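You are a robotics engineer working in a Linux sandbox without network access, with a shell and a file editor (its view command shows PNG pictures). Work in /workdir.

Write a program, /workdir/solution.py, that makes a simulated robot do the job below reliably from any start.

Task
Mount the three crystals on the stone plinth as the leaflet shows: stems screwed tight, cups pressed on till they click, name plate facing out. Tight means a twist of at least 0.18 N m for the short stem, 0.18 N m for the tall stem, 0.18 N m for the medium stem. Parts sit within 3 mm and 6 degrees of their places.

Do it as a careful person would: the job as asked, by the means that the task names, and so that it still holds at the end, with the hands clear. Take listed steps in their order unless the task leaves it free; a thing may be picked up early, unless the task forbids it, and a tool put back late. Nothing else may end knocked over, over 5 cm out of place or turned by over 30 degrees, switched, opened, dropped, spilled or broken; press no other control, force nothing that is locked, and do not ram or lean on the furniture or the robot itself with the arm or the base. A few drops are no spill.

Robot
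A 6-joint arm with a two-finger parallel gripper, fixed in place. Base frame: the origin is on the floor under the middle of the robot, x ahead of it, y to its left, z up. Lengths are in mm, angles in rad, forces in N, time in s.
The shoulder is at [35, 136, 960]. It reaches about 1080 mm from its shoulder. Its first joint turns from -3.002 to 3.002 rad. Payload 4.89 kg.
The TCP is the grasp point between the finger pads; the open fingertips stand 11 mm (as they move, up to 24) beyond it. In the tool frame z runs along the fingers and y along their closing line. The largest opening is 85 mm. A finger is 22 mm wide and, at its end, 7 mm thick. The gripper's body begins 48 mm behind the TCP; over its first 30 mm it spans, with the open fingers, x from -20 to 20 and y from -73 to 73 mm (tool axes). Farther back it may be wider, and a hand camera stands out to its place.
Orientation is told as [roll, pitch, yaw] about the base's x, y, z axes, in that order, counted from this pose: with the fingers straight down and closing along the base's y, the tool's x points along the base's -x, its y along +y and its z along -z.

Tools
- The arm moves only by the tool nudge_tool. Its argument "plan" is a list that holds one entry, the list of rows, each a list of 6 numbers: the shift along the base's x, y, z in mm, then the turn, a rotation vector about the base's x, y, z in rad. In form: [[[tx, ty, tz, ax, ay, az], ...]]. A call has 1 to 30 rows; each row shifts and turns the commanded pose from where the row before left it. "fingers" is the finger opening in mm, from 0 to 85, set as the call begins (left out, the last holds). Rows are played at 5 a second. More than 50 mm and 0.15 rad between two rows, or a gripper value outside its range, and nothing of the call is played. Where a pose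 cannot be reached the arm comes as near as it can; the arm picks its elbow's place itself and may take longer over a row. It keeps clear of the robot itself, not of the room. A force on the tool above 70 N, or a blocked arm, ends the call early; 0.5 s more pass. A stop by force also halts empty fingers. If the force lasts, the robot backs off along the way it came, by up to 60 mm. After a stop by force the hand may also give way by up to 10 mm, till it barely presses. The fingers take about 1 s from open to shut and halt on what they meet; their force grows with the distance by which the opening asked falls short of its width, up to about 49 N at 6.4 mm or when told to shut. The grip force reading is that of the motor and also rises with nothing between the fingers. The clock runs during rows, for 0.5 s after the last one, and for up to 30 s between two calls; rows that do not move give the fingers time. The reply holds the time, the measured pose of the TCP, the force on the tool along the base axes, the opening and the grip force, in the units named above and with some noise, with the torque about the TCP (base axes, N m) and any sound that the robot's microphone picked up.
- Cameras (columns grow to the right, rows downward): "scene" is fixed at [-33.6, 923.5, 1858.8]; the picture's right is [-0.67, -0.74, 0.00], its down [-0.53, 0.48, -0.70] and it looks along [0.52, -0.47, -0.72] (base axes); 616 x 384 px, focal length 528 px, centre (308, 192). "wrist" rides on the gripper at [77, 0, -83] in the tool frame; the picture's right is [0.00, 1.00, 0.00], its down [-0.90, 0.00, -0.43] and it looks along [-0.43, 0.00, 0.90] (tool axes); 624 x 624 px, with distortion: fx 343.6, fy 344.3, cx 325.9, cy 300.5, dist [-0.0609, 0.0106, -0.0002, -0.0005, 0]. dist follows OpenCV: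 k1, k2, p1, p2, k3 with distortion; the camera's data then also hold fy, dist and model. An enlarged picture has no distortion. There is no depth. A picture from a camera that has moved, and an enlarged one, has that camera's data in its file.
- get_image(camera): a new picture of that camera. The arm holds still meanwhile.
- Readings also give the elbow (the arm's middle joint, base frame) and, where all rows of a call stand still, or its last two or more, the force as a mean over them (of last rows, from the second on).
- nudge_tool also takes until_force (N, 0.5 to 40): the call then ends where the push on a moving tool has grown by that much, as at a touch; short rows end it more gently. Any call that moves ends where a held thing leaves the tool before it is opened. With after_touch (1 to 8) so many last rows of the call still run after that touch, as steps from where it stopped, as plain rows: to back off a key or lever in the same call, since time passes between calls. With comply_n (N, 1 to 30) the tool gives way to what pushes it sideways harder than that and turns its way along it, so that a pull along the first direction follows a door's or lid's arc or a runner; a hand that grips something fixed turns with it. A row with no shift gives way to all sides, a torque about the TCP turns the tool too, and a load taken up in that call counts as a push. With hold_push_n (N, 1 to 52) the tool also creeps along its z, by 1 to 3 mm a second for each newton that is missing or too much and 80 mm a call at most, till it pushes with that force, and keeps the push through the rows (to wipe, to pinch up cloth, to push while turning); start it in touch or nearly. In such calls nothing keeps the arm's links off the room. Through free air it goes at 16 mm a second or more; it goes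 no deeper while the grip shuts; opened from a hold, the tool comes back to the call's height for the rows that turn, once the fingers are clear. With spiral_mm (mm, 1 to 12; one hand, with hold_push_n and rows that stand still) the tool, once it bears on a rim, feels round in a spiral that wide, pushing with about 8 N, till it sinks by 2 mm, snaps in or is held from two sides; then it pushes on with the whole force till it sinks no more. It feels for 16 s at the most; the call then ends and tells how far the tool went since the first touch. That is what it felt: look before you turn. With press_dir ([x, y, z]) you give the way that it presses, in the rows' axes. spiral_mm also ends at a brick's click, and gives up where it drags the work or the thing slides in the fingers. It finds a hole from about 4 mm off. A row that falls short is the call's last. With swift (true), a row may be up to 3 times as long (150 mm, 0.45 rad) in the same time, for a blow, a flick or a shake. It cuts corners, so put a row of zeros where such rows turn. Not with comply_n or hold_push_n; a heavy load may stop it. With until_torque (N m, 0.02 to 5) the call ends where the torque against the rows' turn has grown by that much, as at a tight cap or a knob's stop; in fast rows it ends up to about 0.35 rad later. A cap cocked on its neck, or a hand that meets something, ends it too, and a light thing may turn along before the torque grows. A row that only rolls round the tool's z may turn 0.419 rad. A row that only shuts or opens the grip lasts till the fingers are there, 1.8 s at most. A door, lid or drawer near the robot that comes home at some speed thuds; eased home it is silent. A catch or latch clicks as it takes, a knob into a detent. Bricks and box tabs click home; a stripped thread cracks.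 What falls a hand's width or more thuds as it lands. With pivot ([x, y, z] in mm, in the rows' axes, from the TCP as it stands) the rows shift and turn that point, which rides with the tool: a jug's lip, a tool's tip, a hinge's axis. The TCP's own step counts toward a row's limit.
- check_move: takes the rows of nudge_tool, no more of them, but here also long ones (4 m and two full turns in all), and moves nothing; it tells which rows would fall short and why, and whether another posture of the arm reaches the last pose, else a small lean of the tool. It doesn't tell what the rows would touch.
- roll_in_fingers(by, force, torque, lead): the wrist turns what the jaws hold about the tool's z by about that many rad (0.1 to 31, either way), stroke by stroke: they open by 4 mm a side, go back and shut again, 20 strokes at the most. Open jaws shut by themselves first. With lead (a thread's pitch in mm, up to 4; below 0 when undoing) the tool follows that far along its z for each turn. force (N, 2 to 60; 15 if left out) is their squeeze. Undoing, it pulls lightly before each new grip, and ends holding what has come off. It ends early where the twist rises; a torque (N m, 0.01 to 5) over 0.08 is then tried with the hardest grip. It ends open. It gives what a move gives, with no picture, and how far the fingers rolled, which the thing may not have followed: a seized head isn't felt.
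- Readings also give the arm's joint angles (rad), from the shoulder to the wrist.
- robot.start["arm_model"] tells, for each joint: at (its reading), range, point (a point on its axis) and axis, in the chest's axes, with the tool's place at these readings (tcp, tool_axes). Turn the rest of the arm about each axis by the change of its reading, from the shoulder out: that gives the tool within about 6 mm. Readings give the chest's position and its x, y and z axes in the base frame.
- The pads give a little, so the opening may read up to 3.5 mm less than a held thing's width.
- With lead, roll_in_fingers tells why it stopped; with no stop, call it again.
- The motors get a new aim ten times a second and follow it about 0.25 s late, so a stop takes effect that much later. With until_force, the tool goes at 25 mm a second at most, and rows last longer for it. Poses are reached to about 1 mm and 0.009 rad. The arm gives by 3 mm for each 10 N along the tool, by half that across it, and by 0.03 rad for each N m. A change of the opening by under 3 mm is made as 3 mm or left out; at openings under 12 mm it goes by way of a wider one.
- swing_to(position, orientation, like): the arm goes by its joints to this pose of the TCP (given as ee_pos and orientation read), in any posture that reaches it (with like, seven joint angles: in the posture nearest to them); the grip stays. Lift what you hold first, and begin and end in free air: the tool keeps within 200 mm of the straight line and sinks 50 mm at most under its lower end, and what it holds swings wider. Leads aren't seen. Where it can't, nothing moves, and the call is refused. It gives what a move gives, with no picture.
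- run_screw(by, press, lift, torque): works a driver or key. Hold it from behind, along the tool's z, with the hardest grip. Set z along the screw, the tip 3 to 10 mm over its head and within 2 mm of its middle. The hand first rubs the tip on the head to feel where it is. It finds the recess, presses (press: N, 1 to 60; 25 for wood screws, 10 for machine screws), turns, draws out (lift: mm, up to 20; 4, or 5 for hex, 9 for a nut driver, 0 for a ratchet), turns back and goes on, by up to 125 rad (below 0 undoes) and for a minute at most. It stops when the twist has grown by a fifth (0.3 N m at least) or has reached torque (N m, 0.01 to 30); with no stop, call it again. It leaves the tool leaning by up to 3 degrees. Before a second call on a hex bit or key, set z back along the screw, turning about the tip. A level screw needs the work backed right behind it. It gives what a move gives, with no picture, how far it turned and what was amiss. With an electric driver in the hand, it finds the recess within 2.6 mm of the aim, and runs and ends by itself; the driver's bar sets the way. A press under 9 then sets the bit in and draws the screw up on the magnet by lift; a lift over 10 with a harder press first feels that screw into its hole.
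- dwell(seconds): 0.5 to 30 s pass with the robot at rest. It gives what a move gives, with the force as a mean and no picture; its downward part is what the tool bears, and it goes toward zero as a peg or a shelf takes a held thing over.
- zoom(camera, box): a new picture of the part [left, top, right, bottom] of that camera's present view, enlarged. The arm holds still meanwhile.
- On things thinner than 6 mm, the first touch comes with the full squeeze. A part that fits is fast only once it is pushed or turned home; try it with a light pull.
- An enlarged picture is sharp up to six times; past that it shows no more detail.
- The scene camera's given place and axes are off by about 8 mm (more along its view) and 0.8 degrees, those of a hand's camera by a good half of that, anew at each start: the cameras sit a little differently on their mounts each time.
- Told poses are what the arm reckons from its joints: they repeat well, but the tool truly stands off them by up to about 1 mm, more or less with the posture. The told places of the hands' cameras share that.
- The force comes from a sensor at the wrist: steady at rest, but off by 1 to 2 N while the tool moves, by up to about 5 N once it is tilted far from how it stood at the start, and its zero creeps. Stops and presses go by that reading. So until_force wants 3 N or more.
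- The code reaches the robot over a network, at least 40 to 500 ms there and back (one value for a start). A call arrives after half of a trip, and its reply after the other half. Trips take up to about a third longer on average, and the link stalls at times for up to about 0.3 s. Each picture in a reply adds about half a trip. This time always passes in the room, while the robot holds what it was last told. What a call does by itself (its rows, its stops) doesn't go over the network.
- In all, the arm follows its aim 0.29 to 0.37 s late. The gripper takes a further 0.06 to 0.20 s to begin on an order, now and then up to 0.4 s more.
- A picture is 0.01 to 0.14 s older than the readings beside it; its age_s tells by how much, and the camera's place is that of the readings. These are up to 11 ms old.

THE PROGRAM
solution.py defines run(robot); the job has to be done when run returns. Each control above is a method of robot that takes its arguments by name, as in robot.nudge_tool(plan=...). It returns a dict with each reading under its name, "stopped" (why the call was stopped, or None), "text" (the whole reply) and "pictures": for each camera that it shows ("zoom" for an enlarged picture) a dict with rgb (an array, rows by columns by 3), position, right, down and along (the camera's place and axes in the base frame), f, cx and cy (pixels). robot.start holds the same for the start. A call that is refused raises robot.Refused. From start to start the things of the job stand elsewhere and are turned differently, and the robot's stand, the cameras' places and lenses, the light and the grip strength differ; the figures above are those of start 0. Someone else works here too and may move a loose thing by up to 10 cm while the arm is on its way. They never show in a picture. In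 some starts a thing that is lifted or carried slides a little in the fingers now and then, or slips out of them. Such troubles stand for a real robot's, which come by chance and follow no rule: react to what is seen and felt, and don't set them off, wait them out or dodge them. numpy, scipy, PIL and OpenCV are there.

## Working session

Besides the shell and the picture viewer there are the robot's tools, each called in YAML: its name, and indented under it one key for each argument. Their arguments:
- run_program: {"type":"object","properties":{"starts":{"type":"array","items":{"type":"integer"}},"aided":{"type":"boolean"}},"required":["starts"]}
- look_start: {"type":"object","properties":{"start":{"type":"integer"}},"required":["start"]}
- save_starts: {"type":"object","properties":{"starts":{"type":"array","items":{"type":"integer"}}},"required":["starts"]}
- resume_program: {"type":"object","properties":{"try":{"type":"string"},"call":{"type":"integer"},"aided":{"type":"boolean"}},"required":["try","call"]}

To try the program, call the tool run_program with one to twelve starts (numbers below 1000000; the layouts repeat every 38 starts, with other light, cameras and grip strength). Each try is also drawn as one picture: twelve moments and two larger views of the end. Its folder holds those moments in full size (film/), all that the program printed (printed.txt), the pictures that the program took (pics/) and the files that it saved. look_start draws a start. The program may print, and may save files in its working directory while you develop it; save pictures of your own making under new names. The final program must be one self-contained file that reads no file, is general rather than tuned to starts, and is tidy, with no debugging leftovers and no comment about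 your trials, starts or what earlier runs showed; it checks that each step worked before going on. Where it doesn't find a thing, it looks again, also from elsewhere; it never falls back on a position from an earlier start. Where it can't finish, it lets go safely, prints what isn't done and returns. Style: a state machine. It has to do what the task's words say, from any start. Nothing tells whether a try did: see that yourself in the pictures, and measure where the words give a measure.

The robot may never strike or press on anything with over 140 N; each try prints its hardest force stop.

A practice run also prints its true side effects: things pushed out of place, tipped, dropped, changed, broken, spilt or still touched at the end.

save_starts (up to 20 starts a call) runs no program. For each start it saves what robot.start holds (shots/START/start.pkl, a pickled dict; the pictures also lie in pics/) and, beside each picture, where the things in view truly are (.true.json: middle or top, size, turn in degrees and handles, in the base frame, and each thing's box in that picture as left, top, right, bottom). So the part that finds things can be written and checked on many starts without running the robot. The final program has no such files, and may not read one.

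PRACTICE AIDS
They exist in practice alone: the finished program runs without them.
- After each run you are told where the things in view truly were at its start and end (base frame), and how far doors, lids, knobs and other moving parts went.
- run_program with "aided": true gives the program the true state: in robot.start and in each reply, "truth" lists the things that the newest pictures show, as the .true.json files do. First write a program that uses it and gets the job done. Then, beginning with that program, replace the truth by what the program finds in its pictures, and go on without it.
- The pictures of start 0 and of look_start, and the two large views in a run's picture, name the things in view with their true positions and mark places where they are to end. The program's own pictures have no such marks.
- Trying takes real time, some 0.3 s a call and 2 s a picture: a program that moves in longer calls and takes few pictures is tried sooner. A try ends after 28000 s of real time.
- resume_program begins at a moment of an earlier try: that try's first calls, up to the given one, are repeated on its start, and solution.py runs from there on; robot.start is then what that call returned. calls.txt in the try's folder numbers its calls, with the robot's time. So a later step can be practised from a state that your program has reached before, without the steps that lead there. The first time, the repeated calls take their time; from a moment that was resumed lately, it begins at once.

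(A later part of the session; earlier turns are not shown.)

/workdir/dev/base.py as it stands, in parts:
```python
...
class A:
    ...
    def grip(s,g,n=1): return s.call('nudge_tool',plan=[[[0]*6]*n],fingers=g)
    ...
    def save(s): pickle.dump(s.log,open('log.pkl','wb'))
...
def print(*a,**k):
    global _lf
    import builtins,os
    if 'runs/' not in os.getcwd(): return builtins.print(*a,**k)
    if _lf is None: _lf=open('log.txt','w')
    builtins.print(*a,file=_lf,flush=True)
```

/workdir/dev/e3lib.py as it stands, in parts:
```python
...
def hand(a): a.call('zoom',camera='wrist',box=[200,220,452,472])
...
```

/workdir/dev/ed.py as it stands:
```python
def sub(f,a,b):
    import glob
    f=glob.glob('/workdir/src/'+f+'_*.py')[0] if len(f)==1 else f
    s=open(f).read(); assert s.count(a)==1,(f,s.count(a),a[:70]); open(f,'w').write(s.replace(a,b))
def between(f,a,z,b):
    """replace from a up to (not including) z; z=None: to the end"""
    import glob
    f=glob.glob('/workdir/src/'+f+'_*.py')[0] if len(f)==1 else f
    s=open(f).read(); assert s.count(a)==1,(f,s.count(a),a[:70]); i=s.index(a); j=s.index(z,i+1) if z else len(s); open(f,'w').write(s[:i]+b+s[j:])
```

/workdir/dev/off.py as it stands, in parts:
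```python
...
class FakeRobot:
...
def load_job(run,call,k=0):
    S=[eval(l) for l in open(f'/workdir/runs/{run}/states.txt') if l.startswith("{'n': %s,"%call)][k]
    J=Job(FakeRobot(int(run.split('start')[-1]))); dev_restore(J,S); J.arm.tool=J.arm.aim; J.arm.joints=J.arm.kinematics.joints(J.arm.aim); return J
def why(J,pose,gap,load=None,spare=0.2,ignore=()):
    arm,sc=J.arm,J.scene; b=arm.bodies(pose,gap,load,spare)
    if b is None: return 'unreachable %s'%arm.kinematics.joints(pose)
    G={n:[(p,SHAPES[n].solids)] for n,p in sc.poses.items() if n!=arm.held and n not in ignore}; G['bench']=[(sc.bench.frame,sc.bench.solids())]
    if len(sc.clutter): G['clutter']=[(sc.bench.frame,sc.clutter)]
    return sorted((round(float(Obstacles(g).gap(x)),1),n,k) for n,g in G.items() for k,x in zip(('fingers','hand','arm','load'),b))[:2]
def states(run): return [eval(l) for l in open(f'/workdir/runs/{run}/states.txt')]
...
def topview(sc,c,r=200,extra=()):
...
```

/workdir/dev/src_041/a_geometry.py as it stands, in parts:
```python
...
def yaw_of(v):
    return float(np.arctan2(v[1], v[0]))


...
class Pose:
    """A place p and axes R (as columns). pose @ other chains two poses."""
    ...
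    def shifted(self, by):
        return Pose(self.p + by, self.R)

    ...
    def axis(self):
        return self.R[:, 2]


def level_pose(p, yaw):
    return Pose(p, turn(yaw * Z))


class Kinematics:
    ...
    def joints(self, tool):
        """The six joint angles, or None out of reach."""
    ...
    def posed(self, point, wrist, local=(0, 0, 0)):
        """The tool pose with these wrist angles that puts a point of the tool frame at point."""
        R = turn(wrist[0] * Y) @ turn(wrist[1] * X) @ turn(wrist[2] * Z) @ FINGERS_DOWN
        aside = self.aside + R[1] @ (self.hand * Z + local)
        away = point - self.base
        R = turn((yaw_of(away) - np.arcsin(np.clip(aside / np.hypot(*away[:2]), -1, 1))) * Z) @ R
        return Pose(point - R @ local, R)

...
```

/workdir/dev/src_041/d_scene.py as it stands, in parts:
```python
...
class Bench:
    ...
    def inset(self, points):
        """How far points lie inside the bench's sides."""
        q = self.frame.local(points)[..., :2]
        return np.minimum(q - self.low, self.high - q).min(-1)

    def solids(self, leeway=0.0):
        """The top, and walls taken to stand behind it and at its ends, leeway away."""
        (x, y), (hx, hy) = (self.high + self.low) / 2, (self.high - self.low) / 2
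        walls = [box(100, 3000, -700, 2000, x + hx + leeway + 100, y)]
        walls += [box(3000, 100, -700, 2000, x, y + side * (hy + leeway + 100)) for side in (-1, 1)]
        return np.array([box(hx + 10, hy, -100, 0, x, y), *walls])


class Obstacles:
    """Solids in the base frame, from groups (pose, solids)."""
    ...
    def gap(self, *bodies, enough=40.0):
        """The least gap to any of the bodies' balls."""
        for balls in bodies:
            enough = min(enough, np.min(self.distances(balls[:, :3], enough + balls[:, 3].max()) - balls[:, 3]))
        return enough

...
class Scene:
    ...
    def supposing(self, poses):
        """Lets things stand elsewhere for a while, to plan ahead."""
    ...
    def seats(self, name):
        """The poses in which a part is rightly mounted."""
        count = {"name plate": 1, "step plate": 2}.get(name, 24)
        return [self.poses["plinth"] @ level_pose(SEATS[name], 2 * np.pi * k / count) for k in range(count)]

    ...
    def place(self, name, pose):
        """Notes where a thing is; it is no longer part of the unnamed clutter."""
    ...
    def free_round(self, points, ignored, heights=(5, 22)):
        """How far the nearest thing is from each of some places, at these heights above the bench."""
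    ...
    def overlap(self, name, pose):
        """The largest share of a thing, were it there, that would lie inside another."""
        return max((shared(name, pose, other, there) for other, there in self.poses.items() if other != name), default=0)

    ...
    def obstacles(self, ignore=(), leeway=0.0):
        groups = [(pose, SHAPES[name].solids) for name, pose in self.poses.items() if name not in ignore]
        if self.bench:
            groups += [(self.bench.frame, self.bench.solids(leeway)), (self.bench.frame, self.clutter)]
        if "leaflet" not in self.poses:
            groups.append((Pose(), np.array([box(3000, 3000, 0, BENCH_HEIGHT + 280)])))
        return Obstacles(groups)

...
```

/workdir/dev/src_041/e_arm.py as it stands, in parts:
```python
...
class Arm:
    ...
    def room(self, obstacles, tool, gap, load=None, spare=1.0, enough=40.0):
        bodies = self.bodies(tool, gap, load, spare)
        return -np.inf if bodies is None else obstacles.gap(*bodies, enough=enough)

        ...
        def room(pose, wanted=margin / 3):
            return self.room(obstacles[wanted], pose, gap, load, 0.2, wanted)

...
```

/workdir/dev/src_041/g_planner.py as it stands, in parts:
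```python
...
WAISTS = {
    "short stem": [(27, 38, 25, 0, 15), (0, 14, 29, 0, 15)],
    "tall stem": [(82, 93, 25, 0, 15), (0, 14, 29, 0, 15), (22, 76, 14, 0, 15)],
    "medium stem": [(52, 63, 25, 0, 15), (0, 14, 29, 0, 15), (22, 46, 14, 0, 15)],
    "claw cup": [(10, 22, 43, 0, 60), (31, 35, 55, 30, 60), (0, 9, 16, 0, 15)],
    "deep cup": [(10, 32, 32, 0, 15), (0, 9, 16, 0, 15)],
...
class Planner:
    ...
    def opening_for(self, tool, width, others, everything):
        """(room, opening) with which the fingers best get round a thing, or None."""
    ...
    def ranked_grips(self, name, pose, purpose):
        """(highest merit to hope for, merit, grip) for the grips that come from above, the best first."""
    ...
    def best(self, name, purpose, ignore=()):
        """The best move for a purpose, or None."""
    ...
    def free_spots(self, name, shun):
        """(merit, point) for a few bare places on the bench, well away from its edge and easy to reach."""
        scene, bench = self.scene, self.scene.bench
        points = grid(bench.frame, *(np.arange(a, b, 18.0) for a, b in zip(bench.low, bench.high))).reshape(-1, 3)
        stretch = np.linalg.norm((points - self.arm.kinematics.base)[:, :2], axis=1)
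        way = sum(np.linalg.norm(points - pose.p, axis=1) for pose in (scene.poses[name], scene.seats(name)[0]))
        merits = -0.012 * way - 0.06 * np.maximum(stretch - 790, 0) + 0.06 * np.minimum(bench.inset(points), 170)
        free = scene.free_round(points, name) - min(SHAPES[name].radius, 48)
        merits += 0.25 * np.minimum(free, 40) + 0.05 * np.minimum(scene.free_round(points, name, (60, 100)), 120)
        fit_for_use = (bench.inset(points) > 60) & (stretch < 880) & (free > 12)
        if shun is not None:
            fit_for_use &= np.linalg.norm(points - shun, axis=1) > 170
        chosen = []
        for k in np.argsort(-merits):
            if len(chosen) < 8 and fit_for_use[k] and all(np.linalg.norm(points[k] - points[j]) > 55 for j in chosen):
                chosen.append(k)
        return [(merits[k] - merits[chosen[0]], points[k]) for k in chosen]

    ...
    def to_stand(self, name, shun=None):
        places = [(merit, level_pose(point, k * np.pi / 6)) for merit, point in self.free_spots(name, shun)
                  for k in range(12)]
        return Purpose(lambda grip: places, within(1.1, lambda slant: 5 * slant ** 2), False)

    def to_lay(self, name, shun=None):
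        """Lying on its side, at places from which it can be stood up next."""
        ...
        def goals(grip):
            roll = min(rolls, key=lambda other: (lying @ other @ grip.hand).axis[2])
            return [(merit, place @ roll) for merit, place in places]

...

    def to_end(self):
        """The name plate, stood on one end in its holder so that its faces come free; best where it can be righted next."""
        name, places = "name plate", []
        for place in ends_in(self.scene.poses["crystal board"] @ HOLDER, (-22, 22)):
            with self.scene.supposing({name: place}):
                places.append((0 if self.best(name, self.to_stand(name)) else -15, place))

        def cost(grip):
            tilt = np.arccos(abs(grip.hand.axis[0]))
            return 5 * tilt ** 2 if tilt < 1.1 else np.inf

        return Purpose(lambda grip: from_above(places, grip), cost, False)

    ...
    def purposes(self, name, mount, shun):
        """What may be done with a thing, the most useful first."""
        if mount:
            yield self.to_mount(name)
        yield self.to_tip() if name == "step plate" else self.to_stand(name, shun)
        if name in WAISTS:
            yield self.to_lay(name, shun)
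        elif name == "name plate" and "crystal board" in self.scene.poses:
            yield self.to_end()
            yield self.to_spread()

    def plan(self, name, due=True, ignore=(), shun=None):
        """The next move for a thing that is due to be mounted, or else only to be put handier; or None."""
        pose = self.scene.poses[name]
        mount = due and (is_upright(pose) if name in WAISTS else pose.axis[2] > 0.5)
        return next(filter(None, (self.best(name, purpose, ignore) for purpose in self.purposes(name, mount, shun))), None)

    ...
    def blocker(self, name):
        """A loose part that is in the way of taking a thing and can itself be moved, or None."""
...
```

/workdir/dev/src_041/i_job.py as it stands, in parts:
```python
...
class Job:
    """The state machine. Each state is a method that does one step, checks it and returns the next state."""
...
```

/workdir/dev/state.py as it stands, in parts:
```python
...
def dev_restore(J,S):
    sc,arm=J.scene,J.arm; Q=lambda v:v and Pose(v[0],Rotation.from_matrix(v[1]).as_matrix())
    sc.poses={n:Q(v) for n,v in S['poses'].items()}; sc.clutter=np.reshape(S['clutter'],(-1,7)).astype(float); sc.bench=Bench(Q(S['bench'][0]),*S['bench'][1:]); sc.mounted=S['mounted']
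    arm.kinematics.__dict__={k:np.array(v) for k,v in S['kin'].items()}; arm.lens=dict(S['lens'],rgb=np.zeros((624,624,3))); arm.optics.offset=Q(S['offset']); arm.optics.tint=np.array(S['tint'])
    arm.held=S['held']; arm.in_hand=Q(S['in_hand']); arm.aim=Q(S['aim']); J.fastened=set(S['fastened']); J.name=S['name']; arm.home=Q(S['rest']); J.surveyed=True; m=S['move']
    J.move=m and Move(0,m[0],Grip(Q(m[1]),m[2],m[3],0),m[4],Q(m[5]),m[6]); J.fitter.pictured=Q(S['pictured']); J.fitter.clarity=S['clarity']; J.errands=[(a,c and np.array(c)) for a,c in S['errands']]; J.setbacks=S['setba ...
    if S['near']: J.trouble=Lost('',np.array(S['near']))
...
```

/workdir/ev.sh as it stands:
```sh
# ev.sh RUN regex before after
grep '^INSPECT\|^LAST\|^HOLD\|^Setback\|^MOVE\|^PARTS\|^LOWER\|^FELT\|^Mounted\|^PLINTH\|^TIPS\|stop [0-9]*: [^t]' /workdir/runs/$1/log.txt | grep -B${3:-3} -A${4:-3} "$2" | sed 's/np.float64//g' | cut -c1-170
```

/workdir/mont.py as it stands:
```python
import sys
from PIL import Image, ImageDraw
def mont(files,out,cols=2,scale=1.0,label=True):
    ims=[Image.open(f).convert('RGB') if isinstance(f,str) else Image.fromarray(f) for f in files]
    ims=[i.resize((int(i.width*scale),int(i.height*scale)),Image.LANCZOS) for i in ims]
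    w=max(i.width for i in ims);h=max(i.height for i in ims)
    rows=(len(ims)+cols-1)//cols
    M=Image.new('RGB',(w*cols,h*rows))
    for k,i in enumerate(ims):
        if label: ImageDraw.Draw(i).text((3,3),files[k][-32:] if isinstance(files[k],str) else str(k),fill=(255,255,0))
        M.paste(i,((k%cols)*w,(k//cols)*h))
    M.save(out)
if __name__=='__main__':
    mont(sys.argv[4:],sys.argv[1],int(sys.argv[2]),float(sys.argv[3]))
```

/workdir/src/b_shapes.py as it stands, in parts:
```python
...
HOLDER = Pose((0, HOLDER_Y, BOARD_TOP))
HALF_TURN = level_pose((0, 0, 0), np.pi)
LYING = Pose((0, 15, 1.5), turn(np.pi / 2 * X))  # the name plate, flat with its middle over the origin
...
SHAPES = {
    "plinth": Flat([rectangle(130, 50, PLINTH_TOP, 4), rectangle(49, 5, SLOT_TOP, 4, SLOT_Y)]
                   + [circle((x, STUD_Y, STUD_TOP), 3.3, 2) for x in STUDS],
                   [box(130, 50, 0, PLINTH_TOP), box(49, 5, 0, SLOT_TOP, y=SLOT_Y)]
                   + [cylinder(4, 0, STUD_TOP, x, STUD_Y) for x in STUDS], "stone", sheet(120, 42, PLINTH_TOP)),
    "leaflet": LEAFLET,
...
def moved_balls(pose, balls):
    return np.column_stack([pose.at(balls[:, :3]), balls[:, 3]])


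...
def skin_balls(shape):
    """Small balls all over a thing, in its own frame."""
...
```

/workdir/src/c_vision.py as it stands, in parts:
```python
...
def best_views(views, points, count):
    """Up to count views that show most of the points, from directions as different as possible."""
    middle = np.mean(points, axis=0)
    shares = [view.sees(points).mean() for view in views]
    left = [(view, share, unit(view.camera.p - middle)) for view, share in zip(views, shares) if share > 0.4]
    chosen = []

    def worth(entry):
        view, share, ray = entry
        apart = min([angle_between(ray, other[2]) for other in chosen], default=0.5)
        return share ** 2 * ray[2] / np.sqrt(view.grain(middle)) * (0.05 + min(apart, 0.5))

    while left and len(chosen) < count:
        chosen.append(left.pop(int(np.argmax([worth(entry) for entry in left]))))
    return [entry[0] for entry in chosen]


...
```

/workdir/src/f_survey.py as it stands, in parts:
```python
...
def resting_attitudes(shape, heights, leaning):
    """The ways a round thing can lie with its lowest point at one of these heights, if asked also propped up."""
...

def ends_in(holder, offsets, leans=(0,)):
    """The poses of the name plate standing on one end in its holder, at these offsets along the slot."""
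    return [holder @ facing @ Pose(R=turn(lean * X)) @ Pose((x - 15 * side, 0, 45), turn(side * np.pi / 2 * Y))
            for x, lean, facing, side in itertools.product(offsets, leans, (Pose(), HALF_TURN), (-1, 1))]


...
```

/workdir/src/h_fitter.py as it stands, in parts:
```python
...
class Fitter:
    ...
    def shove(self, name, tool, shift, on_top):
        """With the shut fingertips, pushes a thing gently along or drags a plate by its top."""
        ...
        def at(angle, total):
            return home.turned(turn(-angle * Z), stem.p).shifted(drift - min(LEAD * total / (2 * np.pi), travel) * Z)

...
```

```bash
cd /workdir && ./ev.sh 045_start76 'selenite' 0 0 | head -8; cat > /tmp/v.py <<'EOF'
exec(open('/workdir/dev/off.py').read())
n='selenite tower'; sh=SHAPES[n]
S=[s for s in states('045_start76') if s['state']=='make_room']
print([(s['n'],*[int(v) for v in Pose(*s['poses'][n]).at(sh.middle)[:2]],int(np.degrees(yaw_of(Pose(*s['poses'][n]).axis)))) for s in S])
J=load_job('045_start76',S[0]['n'],1); sc=J.scene; print(sc.bench.low,sc.bench.high,sc.bench.frame.p,{k:p.p.round() for k,p in sc.poses.items() if k not in sc.mounted},len(sc.clutter))
print(J.planner.free_spots(n,None))
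a=topview(sc,(760,200),520)
for s in states('042_start38'):
    if s['state']=='decide' and s['name']==n: break
J=load_job('042_start38',s['n']); sc=J.scene; print(sc.bench.low,sc.bench.high,sc.bench.frame.p)
Image.fromarray(np.hstack([a,topview(sc,(760,200),520)])).save('/tmp/m.png')
EOF
OMP_NUM_THREADS=1 timeout 500 python /tmp/v.py
```

```text
INSPECT selenite tower 0.7 [-0.7 -0.2  0.6] err[0.2,0.3,-1.2] tilt 91/91
--
INSPECT selenite tower 0.7 [ 0.1 -0.  -0.1] err[0.3,0.3,-1.3] tilt 91/91
--
INSPECT selenite tower 0.72 [ 0.2 -0.  -0.2] err[0.4,0.3,-1.2] tilt 90/91
Setback: the selenite tower had to be pushed clear.
INSPECT selenite tower 0.75 [-9.5 -5.5 -0.1] err[-0.2,-0.2,-1.1] tilt 90/91
Setback: the selenite tower had to be pushed clear.
[(704, 881, -92, -67), (719, 801, -127, -65), (733, 792, -126, -77), (747, 770, -133, -72), (762, 763, -130, -81), (776, 772, -140, -87), (793, 767, -143, -73), (806, 779, -128, -69), (820, 794, -126, -89), (834, 799, -138, -81), (848, 774, -147, -72), (862, 783, -144, -73), (876, 781, -158, -82), (890, 765, -160, -81), (904, 756, -157, -75), (919, 751, -142, -74), (933, 748, -132, -80), (948, 711, -135, -81), (962, 728, -138, -94), (976, 721, -149, -95), (990, 745, -159, -91)]
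[-192. -477.] [ 512. 1312.] [723.18 198.78 738.72] {'plinth': array([781., 267., 739.]), 'leaflet': array([1004.,  139.,  739.]), 'other leaflet': array([1101., 1117.,  739.]), 'crystal board': array([737.,  28., 739.]), 'peg board': array([772., 535., 739.]), 'plate rest': array([639., 263., 739.]), 'name plate': array([812.,  29., 749.]), 'selenite tower': array([868., -61., 758.])} 324
[(np.float64(0.0), array([ 837.18, -116.22,  738.72])), (np.float64(-0.6817398298981452), array([ 765.18, -116.22,  738.72])), (np.float64(-1.7104414535086363), array([ 693.18, -116.22,  738.72])), (np.float64(-3.036694728428948), array([ 819.18, -170.22,  738.72])), (np.float64(-3.6016448462326984), array([ 747.18, -170.22,  738.72])), (np.float64(-4.509775300832363), array([ 675.18, -170.22,  738.72])), (np.float64(-5.106353354366549), array([ 891.18, -134.22,  738.72])), (np.float64(-5.781869256068944), array([873.18, -62.22, 738.72]))]
[-156.62 -576.2 ] [ 545.61 1237.51] [688.92 296.46 739.31]
```

View /tmp/m.png

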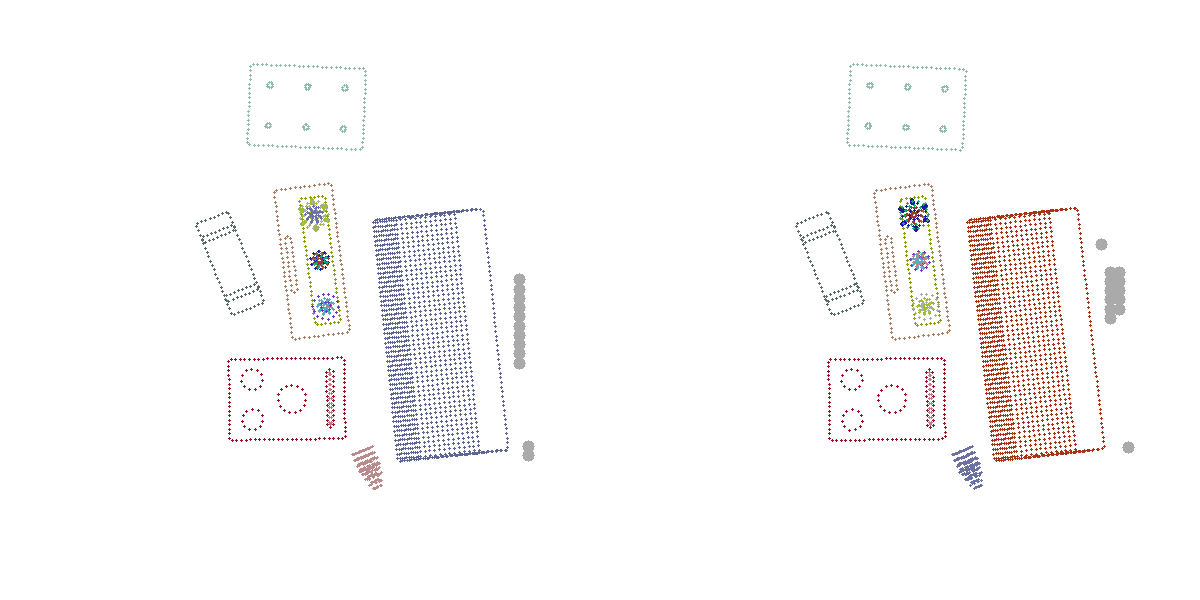

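```bash
cd /workdir && ./ev.sh 042_start38 'MOVE selenite' 0 0; cat > /tmp/v.py <<'EOF'
exec(open('/workdir/dev/off.py').read())
n='selenite tower'; sh=SHAPES[n]
for call in (704,719,948):
    J=load_job('045_start76',call,1); sc=J.scene; P=J.planner; pose=sc.poses[n]
    print(call,'level',sc.bench.level,pose.p,pose.axis)
    for pur in (P.to_stand(n),P.to_lay(n)):
        G=list(P.ranked_grips(n,pose,pur)); ev,ot=sc.obstacles(),sc.obstacles((n,))
        ok=[g for _,_,g in G[:400] if P.opening_for(pose@g.hand,g.width,ot,ev)]
        print(len(G),len(ok),'goals',len(pur.goals(G[0][2])),why(J,pose@G[0][2].hand,G[0][2].width+6,ignore=(n,)))
    lying = min(resting_attitudes(sh, [0], False), key=lambda attitude: abs(attitude.axis[2])); print(lying.axis,lying.p)
    grips=list(itertools.islice(P.ranked_grips(n, lying.shifted(sc.bench.level * Z), P.to_stand(n)),0,60,3)); print([(round(np.degrees(g.slant)),g.width) for _,_,g in grips])
    for m,pt in P.free_spots(n,None):
        pl=level_pose(pt,yaw_of(pt)-yaw_of(-lying.axis))@lying; g=grips[0][2]
        print(pt,sc.free_round(pl.at(np.outer(np.linspace(0, sh.height, 4), Z)),n).min().round(),why(J,pl@g.hand,g.width+6,ignore=(n,)))
    break
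EOF
OMP_NUM_THREADS=1 timeout 500 python /tmp/v.py
```

```text
MOVE selenite tower False w 38 slant 90 open 54 merit -7.0 [ 660. -115.  758.] 0.0
--
MOVE selenite tower False w 38 slant 53 open 54 merit 16.7 [ 693. -118.  739.] 1.0
--
MOVE selenite tower True w 38 slant 7 open 54 merit 18.1 [805. 189. 862.] 1.0
704 level 738.717 [868.39 -61.33 757.96] [ 0.38 -0.92 -0.  ]
448 0 goals 96 [(-129.0, 'bench', 'arm'), (-41.8, 'bench', 'hand')]
2112 152 goals 16 [(-11.7, 'bench', 'arm'), (7.2, 'bench', 'fingers')]
[-0.89  0.46  0.  ] [ 23.19 -11.96  19.  ]
[(45, 38), (45, 38), (53, 38), (45, 38), (38, 38), (53, 38), (30, 38), (38, 38), (45, 38), (30, 38), (53, 38), (30, 38), (45, 38), (38, 38), (53, 38), (53, 38), (53, 38), (30, 38), (45, 38), (60, 38)]
[ 837.18 -116.22  738.72] 70.0 [(-33.3, 'bench', 'arm'), (4.2, 'bench', 'fingers')]
[ 765.18 -116.22  738.72] 68.0 [(-37.1, 'bench', 'arm'), (4.2, 'bench', 'fingers')]
[ 693.18 -116.22  738.72] 66.0 [(-43.3, 'bench', 'arm'), (4.2, 'bench', 'fingers')]
[ 819.18 -170.22  738.72] 120.0 [(-51.7, 'bench', 'arm'), (4.2, 'bench', 'fingers')]
[ 747.18 -170.22  738.72] 119.0 [(-55.0, 'bench', 'arm'), (4.2, 'bench', 'fingers')]
[ 675.18 -170.22  738.72] 117.0 [(-60.8, 'bench', 'arm'), (4.2, 'bench', 'fingers')]
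[ 891.18 -134.22  738.72] 60.0 [(-37.6, 'bench', 'arm'), (4.2, 'bench', 'fingers')]
[873.18 -62.22 738.72] 19.0 [(-12.9, 'bench', 'arm'), (4.2, 'bench', 'fingers')]
```

```bash
cd /workdir && ls dev scenes | tr '\n' ' '; sed -n 104,171p src/a_geometry.py
```

```text
dev: base.py bench_dbg.py c1.py c2.py e1.py e2.py e3.py e3lib.py e4.py e5.py e6.py ed.py first.py h_drag.py h_drop.py h_first.py h_leaf39.py h_look.py h_rand.py h_stop.py jcal.py leaf.py leaf2.py lint.py logger.py m3.py meas.py meas2.py o1.py o10.py o11.py o2.py o3.py o4.py o5.py o6.py o7.py o8.py o9.py off.py p1.py p2.py recal.py spread.py src_032 src_039 src_041 state.py  scenes: 0.pkl 10.pkl 11.pkl 12.pkl 13.pkl 14.pkl 19.pkl 20.pkl 21.pkl 30.pkl 36.pkl 37.pkl 8.pkl # Notes (dev only)
class Kinematics:
    """Closed-form joint angles for the elbow-up posture, with lengths from the arm model."""

    def __init__(self, start):
        model = start["arm_model"]
        used = [0, 1, 3, 4, 5, 6]
        point = np.array(model["point"])[used]
        axis = np.array(model["axis"])[used]
        self.limits = np.array(model["range"])[used]
        self.base = point[0] + start["chest position"]
        self.upper = np.linalg.norm(np.cross(point[2] - point[1], axis[1]))
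        self.fore = np.linalg.norm(np.cross(point[3] - point[2], axis[1]))
        self.aside = (point[4] - point[0]) @ axis[1]
        self.wrist = abs((point[5] - point[4]) @ axis[4])
        self.hand = (np.array(model["tcp"]) - point[4]) @ axis[5]

    def joints(self, tool):
        """The six joint angles, or None out of reach."""
        w = tool.p - self.hand * tool.axis - self.base
        radius = np.hypot(w[0], w[1])
        if radius < 1.5 * self.aside:
            return None
        swing = yaw_of(w) - np.arcsin(self.aside / radius)
        m = turn(-swing * Z) @ tool.R @ FINGERS_DOWN
        pitch = np.arctan2(m[0, 2], m[2, 2])
        out = w @ heading(swing) - self.wrist * np.cos(pitch)
        up = w[2] + self.wrist * np.sin(pitch)
        bend = (out ** 2 + up ** 2 - self.upper ** 2 - self.fore ** 2) / (2 * self.upper * self.fore)
        if abs(bend) > 1:
            return None
        elbow = np.arccos(bend)
        lift = np.arctan2(out, up) - np.arctan2(self.fore * np.sin(elbow), self.upper + self.fore * bend)
        return np.array([swing, lift, elbow, lift + elbow - pitch,
                         np.pi / 2 + np.arcsin(np.clip(m[1, 2], -1, 1)), -np.arctan2(m[1, 0], m[1, 1])])

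    def easy_joints(self, tool, spare=1.0):
        """The joint angles if they keep away from limits and singular postures, else None."""
        q = self.joints(tool)
        if q is None or abs(q[4] - np.pi / 2) > 1.4 - 0.15 * spare:
            return None
        margin = spare * np.array([0.1, 0.1, 0.3, 0.15, 0.1, 0.1])
        return q if np.all((q > self.limits[:, 0] + margin) & (q < self.limits[:, 1] - margin)) else None

    @staticmethod
    def wrist_angles(q):
        """The hand's pitch, side lean and spin relative to the arm's plane."""
        return np.array([q[1] + q[2] - q[3], np.pi / 2 - q[4], -q[5]])

    def posed(self, point, wrist, local=(0, 0, 0)):
        """The tool pose with these wrist angles that puts a point of the tool frame at point."""
        R = turn(wrist[0] * Y) @ turn(wrist[1] * X) @ turn(wrist[2] * Z) @ FINGERS_DOWN
        aside = self.aside + R[1] @ (self.hand * Z + local)
        away = point - self.base
        R = turn((yaw_of(away) - np.arcsin(np.clip(aside / np.hypot(*away[:2]), -1, 1))) * Z) @ R
        return Pose(point - R @ local, R)

    def link_balls(self, q):
        """Balls (x, y, z, radius) that cover the arm from the elbow to the wrist."""
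        frame = level_pose(self.base, q[0])
        elbow = self.upper * np.array([np.sin(q[1]), 0, np.cos(q[1])])
        wrist = elbow + self.fore * np.array([np.sin(q[1] + q[2]), 0, np.cos(q[1] + q[2])])
        onward = turn((q[1] + q[2] - q[3]) * Y)[:, 0]
        centres = [wrist + t * (elbow - wrist) for t in np.linspace(-0.1, 1, 9)]
        centres += [elbow - y * Y for y in (75, 150)] + [wrist + y * Y for y in (-20, 45, 90, self.aside)]
        centres += [wrist + self.aside * Y + t * onward for t in (-48, -10, 50)]
        return np.column_stack([frame.at(centres), np.full(len(centres), 48.0)])
```

```bash
cd /workdir && cat > /tmp/e.py <<'EOF'
exec(open('/workdir/dev/ed.py').read())
between('g','''        chosen = []
        for k in np.argsort(-merits):''','''        return [(merits[k] - merits[chosen[0]]''','''        chosen, walls = [], Obstacles([(bench.frame, bench.solids()[1:])])
        for k in np.flatnonzero(fit_for_use):
            merits[k] += 0.15 * max(self.arm.room(walls, self.arm.kinematics.posed(points[k], (0, 0, 0)), 85, enough=90), -50)
        for (spacing, count), k in itertools.product(((55, 7), (140, 10)), np.argsort(-merits)):
            if len(chosen) < count and fit_for_use[k] and all(np.linalg.norm(points[k] - points[j]) > spacing for j in chosen):
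                chosen.append(k)
''')
sub('g','''well away from its edge and easy to reach."""''','''well away from its edges and easy to reach."""''')
EOF
python /tmp/e.py; cat > dev/chain.py <<'EOF'
"""planner stress: chain.py SEED SECONDS"""
exec(open('/workdir/dev/off.py').read())
rng=np.random.default_rng(int(sys.argv[1])); t0=time.time()
runs=[os.path.basename(d) for d in sorted(glob.glob('/workdir/runs/04[245]*'))]
def setup(run,n):
    S=[s for s in states(run) if s['state']=='decide' and s['name']==n]
    if not S: return None
    J=Job(FakeRobot(int(run.split('start')[-1]))); dev_restore(J,S[0]); J.arm.tool=J.arm.aim; J.arm.joints=J.arm.kinematics.joints(J.arm.aim); return J
def chain(J,n):
    sc,P=J.scene,J.planner; out=''
    for k in range(9):
        m=P.plan(n)
        if m:
            P.tried[n].append(sc.poses[n]@m.grip.hand); out+='M' if m.final else 'S' if m.goal.axis[2]>0.9 else 'L'
            if m.final: return out
            sc.place(n,m.goal); continue
        b=P.blocker(n)
        if b: sc.place(b,P.plan(b,False,shun=sc.poses[n].p).goal); out+='b'; continue
        s=P.shove(n)
        if not s: return out+'X'
        sc.place(n,sc.poses[n].shifted(s.shift)); out+='p'
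    return out+'X'
def sample_case(seed):
    rng=np.random.default_rng(seed)
    run=rng.choice(runs); n=str(rng.choice(list(WAISTS)+['name plate'])); J=setup(run,n)
    if not J: return None
    sc=J.scene; sh=SHAPES[n]; ob=sc.obstacles((n,))
    for _ in range(200):
        t=rng.random(); p=(sc.poses[n].p*t+sc.seats(n)[0].p*(1-t)+rng.normal(0,70,3))*[1,1,0]+sc.bench.level*Z
        if n=='name plate': a=level_pose((0,0,0),rng.random()*6.28)@LYING@(HALF_TURN if rng.random()<.5 else Pose())
        else: A=resting_attitudes(sh,[0],False); a=A[rng.integers(len(A))]
        q=a.shifted(p)
        if sc.bench.inset(p)>25 and ob.gap(moved_balls(q.shifted(2*Z),skin_balls(sh)))>0 and sc.overlap(n,q)==0: sc.poses[n]=q; return run,n,J
if __name__=='__main__' and len(sys.argv)>2:
  seed=int(sys.argv[1]); C=collections.Counter()
  while time.time()-t0<float(sys.argv[2]):
    seed+=1; c=sample_case(seed)
    if not c: continue
    run,n,J=c; q=J.scene.poses[n]; t=time.time(); r=chain(J,n); C[r]+=1
    if 'X' in r or len(r)>4 or time.time()-t>40: print(seed,run,n,q.p.round(),q.axis.round(2),r,round(time.time()-t),flush=True)
  print(seed,C.most_common())
EOF
cat > /tmp/v.py <<'EOF'
import sys; sys.argv=['x','0']
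exec(open('/workdir/dev/chain.py').read())
n='selenite tower'
for call in (704,719,948):
    J=load_job('045_start76',call,1); t=time.time(); J.planner.free_spots(n,None); print(time.time()-t, chain(J,n),time.time()-t)
EOF
export OMP_NUM_THREADS=1; timeout 100 python /tmp/v.py; (timeout 1500 python dev/chain.py 0 1200 > /tmp/c0.txt 2>&1 & timeout 1500 python dev/chain.py 10000 1200 > /tmp/c1.txt 2>&1 ; wait; cat /tmp/c0.txt /tmp/c1.txt)
```

```text
0.663214921951294 LSM 6.898475885391235
0.639498233795166 LSM 6.816930770874023
0.6378822326660156 LSM 6.956697702407837
Still running in the background as job /tmp/bash_jobs.1000/0178b38e951b (pid 5220).
```

```bash
sleep 75; cat /tmp/c0.txt /tmp/c1.txt
```

```text
10 045_start74 name plate [916. -92. 742.] [0.31 0.95 0.  ] LLLLLLLLLX 199
31 044_start68 name plate [1002. -304.  740.] [0.63 0.78 0.  ] LLLLLLLLLX 166
46 044_start67 name plate [681. 133. 741.] [-0.94  0.35  0.  ] LLSM 54
51 044_start63 name plate [ 828. -518.  741.] [-0.96  0.27  0.  ] LLSM 50
66 045_start79 name plate [825. 132. 741.] [0.19 0.98 0.  ] LLSM 67
101 044_start61 name plate [ 892. -144.  741.] [-0.91  0.42  0.  ] pLLSM 77
10080 042_start39 medium stem [ 815. -381.  755.] [ 0.88 -0.48 -0.04] LLLLLLLLLX 35
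10125 044_start67 name plate [824. 325. 741.] [-0.81 -0.59  0.  ] LLSM 50
10141 045_start72 name plate [ 538. -457.  740.] [-0.02  1.    0.  ] LSM 47
10145 042_start58 name plate [691. 118. 741.] [0.96 0.28 0.  ] pLSM 77
10146 045_start74 name plate [797. 200. 742.] [0.99 0.14 0.  ] LLSM 47
10154 042_start58 name plate [676. 104. 741.] [-0.98 -0.17  0.  ] LSM 43
10167 045_start74 wide cup [1016.  433.  745.] [-0.37  0.42  0.83] ppX 181
```

```bash
cd /workdir; sleep 100; tail -n 2 /tmp/c0.txt /tmp/c1.txt; cat > /tmp/v.py <<'EOF'
import sys; seeds=[int(a) for a in sys.argv[1:]]; sys.argv=['x','0']
exec(open('/workdir/dev/chain.py').read())
ims=[]
for seed in seeds:
    run,n,J=sample_case(seed); sc,P=J.scene,J.planner; print(seed,run,n,'board',sc.poses['crystal board'].p,'base',J.arm.kinematics.base)
    for k in range(3):
        t=time.time(); m=P.plan(n)
        if not m: break
        P.tried[n].append(sc.poses[n]@m.grip.hand); sc.place(n,m.goal); print('  ',round(time.time()-t),m.merit,m.grip.width,np.degrees(m.grip.slant),m.goal.p,m.goal.axis,m.goal.R[:,0])
    Image.fromarray(topview(sc,sc.poses[n].p,330)).resize((420,420)).save(f'/tmp/t{seed}.png')
EOF
export OMP_NUM_THREADS=1; timeout 400 python /tmp/v.py 10 10080 > /tmp/a.txt & timeout 400 python /tmp/v.py 31 10167; wait; cat /tmp/a.txt; python mont.py /tmp/m.png 4 1 /tmp/t10.png /tmp/t31.png /tmp/t10080.png /tmp/t10167.png
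```

```text
==> /tmp/c0.txt <==
106 044_start68 name plate [ 957. -318.  740.] [ 0.83 -0.56  0.  ] ppLLSM 92
106 [('SM', 53), ('LSM', 24), ('M', 19), ('LLSM', 3), ('LLLLLLLLLX', 2), ('pSM', 2), ('pLSM', 1), ('pLLSM', 1), ('ppLLSM', 1)]

==> /tmp/c1.txt <==
10154 042_start58 name plate [676. 104. 741.] [-0.98 -0.17  0.  ] LSM 43
10167 045_start74 wide cup [1016.  433.  745.] [-0.37  0.42  0.83] ppX 181
31 044_start68 name plate board [ 863.23 -235.08  738.65] base [ 59.9  -0.1 960.2]
   31 -7.56133639182287 30 29.999999999999996 [ 938.   -244.19  793.65] [-0.03 -1.    0.  ] [-0. -0. -1.]
   31 0.7050705582953984 30 59.99999999999999 [ 938.   -244.19  793.65] [-0.03 -1.    0.  ] [-0. -0. -1.]
   31 -0.48688164677222545 3 105.00000000000001 [ 939.24 -200.21  793.65] [-0.03 -1.    0.  ] [-0. -0. -1.]
10167 045_start74 wide cup board [790.27  25.36 740.12] base [ 60.    0.2 960.1]
10 045_start74 name plate board [790.27  25.36 740.12] base [ 60.    0.2 960.1]
   34 14.172787946769072 30 22.5 [764.94 390.55 741.62] [-0.47  0.88  0.  ] [0.88 0.47 0.  ]
   34 16.869729539894298 30 0.0 [764.94 390.55 741.62] [-0.47  0.88  0.  ] [0.88 0.47 0.  ]
   33 14.252254043452522 30 22.5 [764.94 390.55 741.62] [-0.47  0.88  0.  ] [0.88 0.47 0.  ]
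10080 042_start39 medium stem board [ 421.5  -483.14  739.69] base [ 59.9   0.1 960. ]
   4 15.692399519961864 29 90.0 [ 868.38 -379.96  754.79] [-1.   -0.07 -0.04] [ 0.04  0.   -1.  ]
   4 18.405025531666578 29 90.0 [ 868.38 -379.96  754.79] [-1.   -0.07 -0.04] [ 0.04  0.   -1.  ]
   4 17.300768284294925 14 90.0 [ 868.38 -379.96  754.79] [-1.   -0.07 -0.04] [ 0.04  0.   -1.  ]
```

View /tmp/m.png

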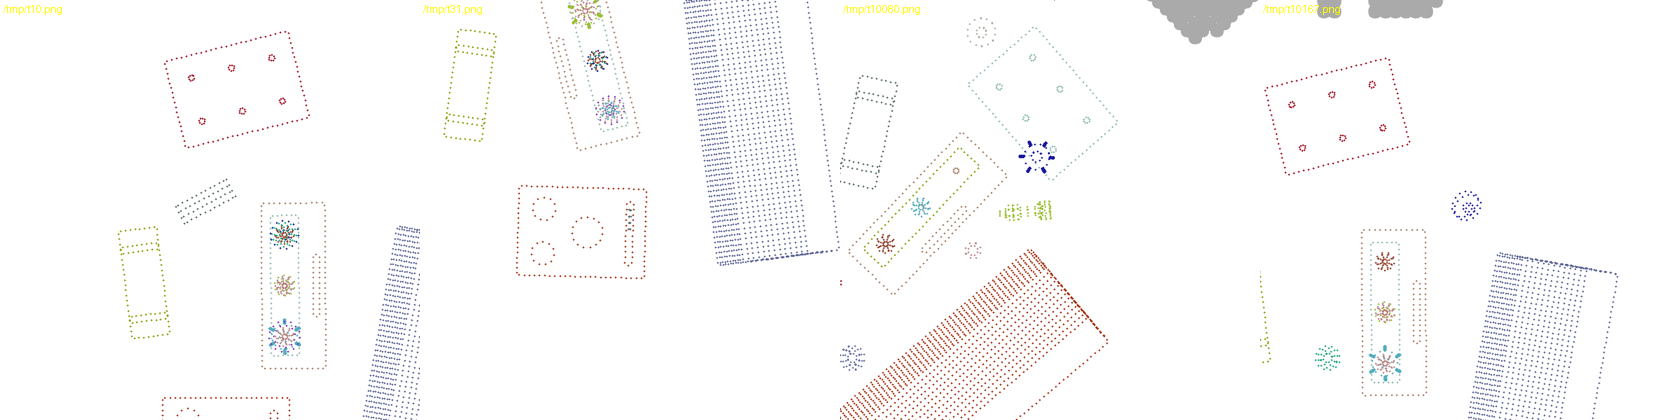

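```bash
cd /workdir && pkill -f chain.py; cat > /tmp/e.py <<'EOF'
exec(open('/workdir/dev/ed.py').read())
between('g','''    def to_end(self):''','''        def cost(grip):
            tilt = np.arccos(abs(grip.hand.axis[0]))''','''    def to_end(self, holders):
        """The name plate, stood on one end so that its faces come free, at places where it can be righted next."""
        name, righted = "name plate", self.to_stand("name plate")

        def promising(place):
            with self.scene.supposing({name: place}):
                return self.best(name, righted)

        places = filter(promising, (place for holder in holders for place in ends_in(holder)))
        places = [(0, place) for place in itertools.islice(places, 8)]

''')
sub('g','''        elif name == "name plate" and "crystal board" in self.scene.poses:
            yield self.to_end()
''','''        elif name == "name plate":
            if "crystal board" in self.scene.poses:
                yield self.to_end(self.scene.poses["crystal board"] @ HOLDER.shifted(x * X) for x in (-22, 22))
            yield self.to_end(level_pose(point, yaw_of(point) + np.pi / 2) for _, point in self.free_spots(name, shun))
''')
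sub('g','''        if shun is not None:
''','''        for old in self.tried[name]:
            merits -= 6 * (np.linalg.norm((points - old.p)[:, :2], axis=1) < 80)
        if shun is not None:
''')
sub('f','''def ends_in(holder, offsets, leans=(0,)):''','''def ends_in(holder, offsets=(0,), leans=(0,)):''')
EOF
python /tmp/e.py; cat > /tmp/v.py <<'EOF'
import sys; seeds=[int(a) for a in sys.argv[1:]]; sys.argv=['x','0']
exec(open('/workdir/dev/chain.py').read())
for seed in seeds:
    run,n,J=sample_case(seed); t=time.time(); print(seed,chain(J,n),round(time.time()-t),flush=True)
EOF
export OMP_NUM_THREADS=1; timeout 500 python /tmp/v.py 10080 10 > /tmp/a.txt & timeout 500 python /tmp/v.py 31 46 10141; wait; cat /tmp/a.txt; grep -n '== decide name plate' runs/044_start61/log.txt; cat dev/h_stop.py
```

```text
31 LSM 20
46 LLSM 55
10141 LSM 41
10080 LLSM 10
10 LLLLLSM 97
1039:== decide name plate (call 692, cpu 136, real 1793)
1116:== decide name plate (call 744, cpu 143, real 1864)
1193:== decide name plate (call 796, cpu 195, real 2006)
1231:== decide name plate (call 820, cpu 215, real 2074)
1262:== decide name plate (call 840, cpu 238, real 2131)
1302:== decide name plate (call 866, cpu 266, real 2209)
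1336:== decide name plate (call 888, cpu 286, real 2271)
1366:== decide name plate (call 907, cpu 288, real 2305)
1400:== decide name plate (call 928, cpu 294, real 2350)
# dev: stop once the part of the resumed state is mounted
_loc=Job.locate
def locate(s):
    return s.withdraw if STATE['name'] in s.scene.mounted else _loc(s)
Job.locate=locate; Job.PATIENCE=9
```

```bash
cd /workdir && ls && ls runs | tail -30 && cat /tmp/bash_jobs.1000/0178b38e951b/stdout | tail -30; cat /tmp/bash_jobs.1000/0178b38e951b/stderr | tail
```

```text
build.py
dev
ev.sh
lg.sh
mont.py
pics
runs
scenes
seg.sh
shots
sm.sh
solution.py
src
start0
tr.py
041_start56
042_start38
042_start39
042_start44
042_start55
042_start57
042_start58
042_start59
042_start60
043_start39
044_start61
044_start62
044_start63
044_start64
044_start65
044_start66
044_start67
044_start68
044_start69
044_start70
045_start71
045_start72
045_start73
045_start74
045_start75
045_start76
045_start77
045_start78
045_start79
045_start80
0.663214921951294 LSM 6.898475885391235
0.639498233795166 LSM 6.816930770874023
0.6378822326660156 LSM 6.956697702407837
10 045_start74 name plate [916. -92. 742.] [0.31 0.95 0.  ] LLLLLLLLLX 199
31 044_start68 name plate [1002. -304.  740.] [0.63 0.78 0.  ] LLLLLLLLLX 166
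46 044_start67 name plate [681. 133. 741.] [-0.94  0.35  0.  ] LLSM 54
51 044_start63 name plate [ 828. -518.  741.] [-0.96  0.27  0.  ] LLSM 50
66 045_start79 name plate [825. 132. 741.] [0.19 0.98 0.  ] LLSM 67
101 044_start61 name plate [ 892. -144.  741.] [-0.91  0.42  0.  ] pLLSM 77
106 044_start68 name plate [ 957. -318.  740.] [ 0.83 -0.56  0.  ] ppLLSM 92
106 [('SM', 53), ('LSM', 24), ('M', 19), ('LLSM', 3), ('LLLLLLLLLX', 2), ('pSM', 2), ('pLSM', 1), ('pLLSM', 1), ('ppLLSM', 1)]
10080 042_start39 medium stem [ 815. -381.  755.] [ 0.88 -0.48 -0.04] LLLLLLLLLX 35
10125 044_start67 name plate [824. 325. 741.] [-0.81 -0.59  0.  ] LLSM 50
10141 045_start72 name plate [ 538. -457.  740.] [-0.02  1.    0.  ] LSM 47
10145 042_start58 name plate [691. 118. 741.] [0.96 0.28 0.  ] pLSM 77
10146 045_start74 name plate [797. 200. 742.] [0.99 0.14 0.  ] LLSM 47
10154 042_start58 name plate [676. 104. 741.] [-0.98 -0.17  0.  ] LSM 43
10167 045_start74 wide cup [1016.  433.  745.] [-0.37  0.42  0.83] ppX 181
Terminated                 timeout 1500 python dev/chain.py 10000 1200 > /tmp/c1.txt 2>&1
```

```bash
cd /workdir && wc src/* && cat build.py && cat dev/h_stop.py dev/h_first.py dev/ed.py
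```

```text
   171    820   6115 src/a_geometry.py
   345   2354  16505 src/b_shapes.py
   331   2012  16929 src/c_vision.py
   226   1273  11040 src/d_scene.py
   203   1197  10355 src/e_arm.py
   472   3364  28231 src/f_survey.py
   419   3276  25321 src/g_planner.py
   308   1888  15995 src/h_fitter.py
   250   1161  11388 src/i_job.py
  2725  17345 141879 total
"""build.py dev | final | resume RUN CALL [hook.py]"""
import glob,sys,pickle,os
os.chdir('/workdir')
src=''.join(open(f).read() for f in sorted(glob.glob('src/[a-z]_*.py')))
if sys.argv[1]=='final': src=''.join(l for l in src.splitlines(True) if not l.rstrip().endswith('# DEV'))
else:
    src+=open('dev/logger.py').read()+open('dev/state.py').read()
    if sys.argv[1]=='dev':
        for f in sys.argv[2:]: src+=open(f).read()
    if sys.argv[1]=='resume':
        L=[l for l in open(sys.argv[2]+'/states.txt') if l.startswith("{'n': %s,"%sys.argv[3])]
        s=pickle.load(open('shots/0/start.pkl','rb'))
        src+='STATE='+L[0]+'START0='+repr({k:s[k] for k in ('arm_model','chest position','ee_pos','orientation','finger_gap','contact_force','moment','joint angles')})+'\n'; print(L[0][:50])
        for f in sys.argv[4:]: src+=open(f).read()
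open('solution.py','w').write(src); compile(src,'solution.py','exec')
# dev: stop once the part of the resumed state is mounted
_loc=Job.locate
def locate(s):
    return s.withdraw if STATE['name'] in s.scene.mounted else _loc(s)
Job.locate=locate; Job.PATIENCE=9
# dev: stop after the first search
def locate(s):
    print('FOUND',{n:dev_err(n,p) for n,p in s.scene.poses.items() if n in SEATS})
    print('MISSING',[n for n in SEATS if n not in s.scene.poses]); return None
Job.locate=locate
def sub(f,a,b):
    import glob
    f=glob.glob('/workdir/src/'+f+'_*.py')[0] if len(f)==1 else f
    s=open(f).read(); assert s.count(a)==1,(f,s.count(a),a[:70]); open(f,'w').write(s.replace(a,b))
def between(f,a,z,b):
    """replace from a up to (not including) z; z=None: to the end"""
    import glob
    f=glob.glob('/workdir/src/'+f+'_*.py')[0] if len(f)==1 else f
    s=open(f).read(); assert s.count(a)==1,(f,s.count(a),a[:70]); i=s.index(a); j=s.index(z,i+1) if z else len(s); open(f,'w').write(s[:i]+b+s[j:])
```

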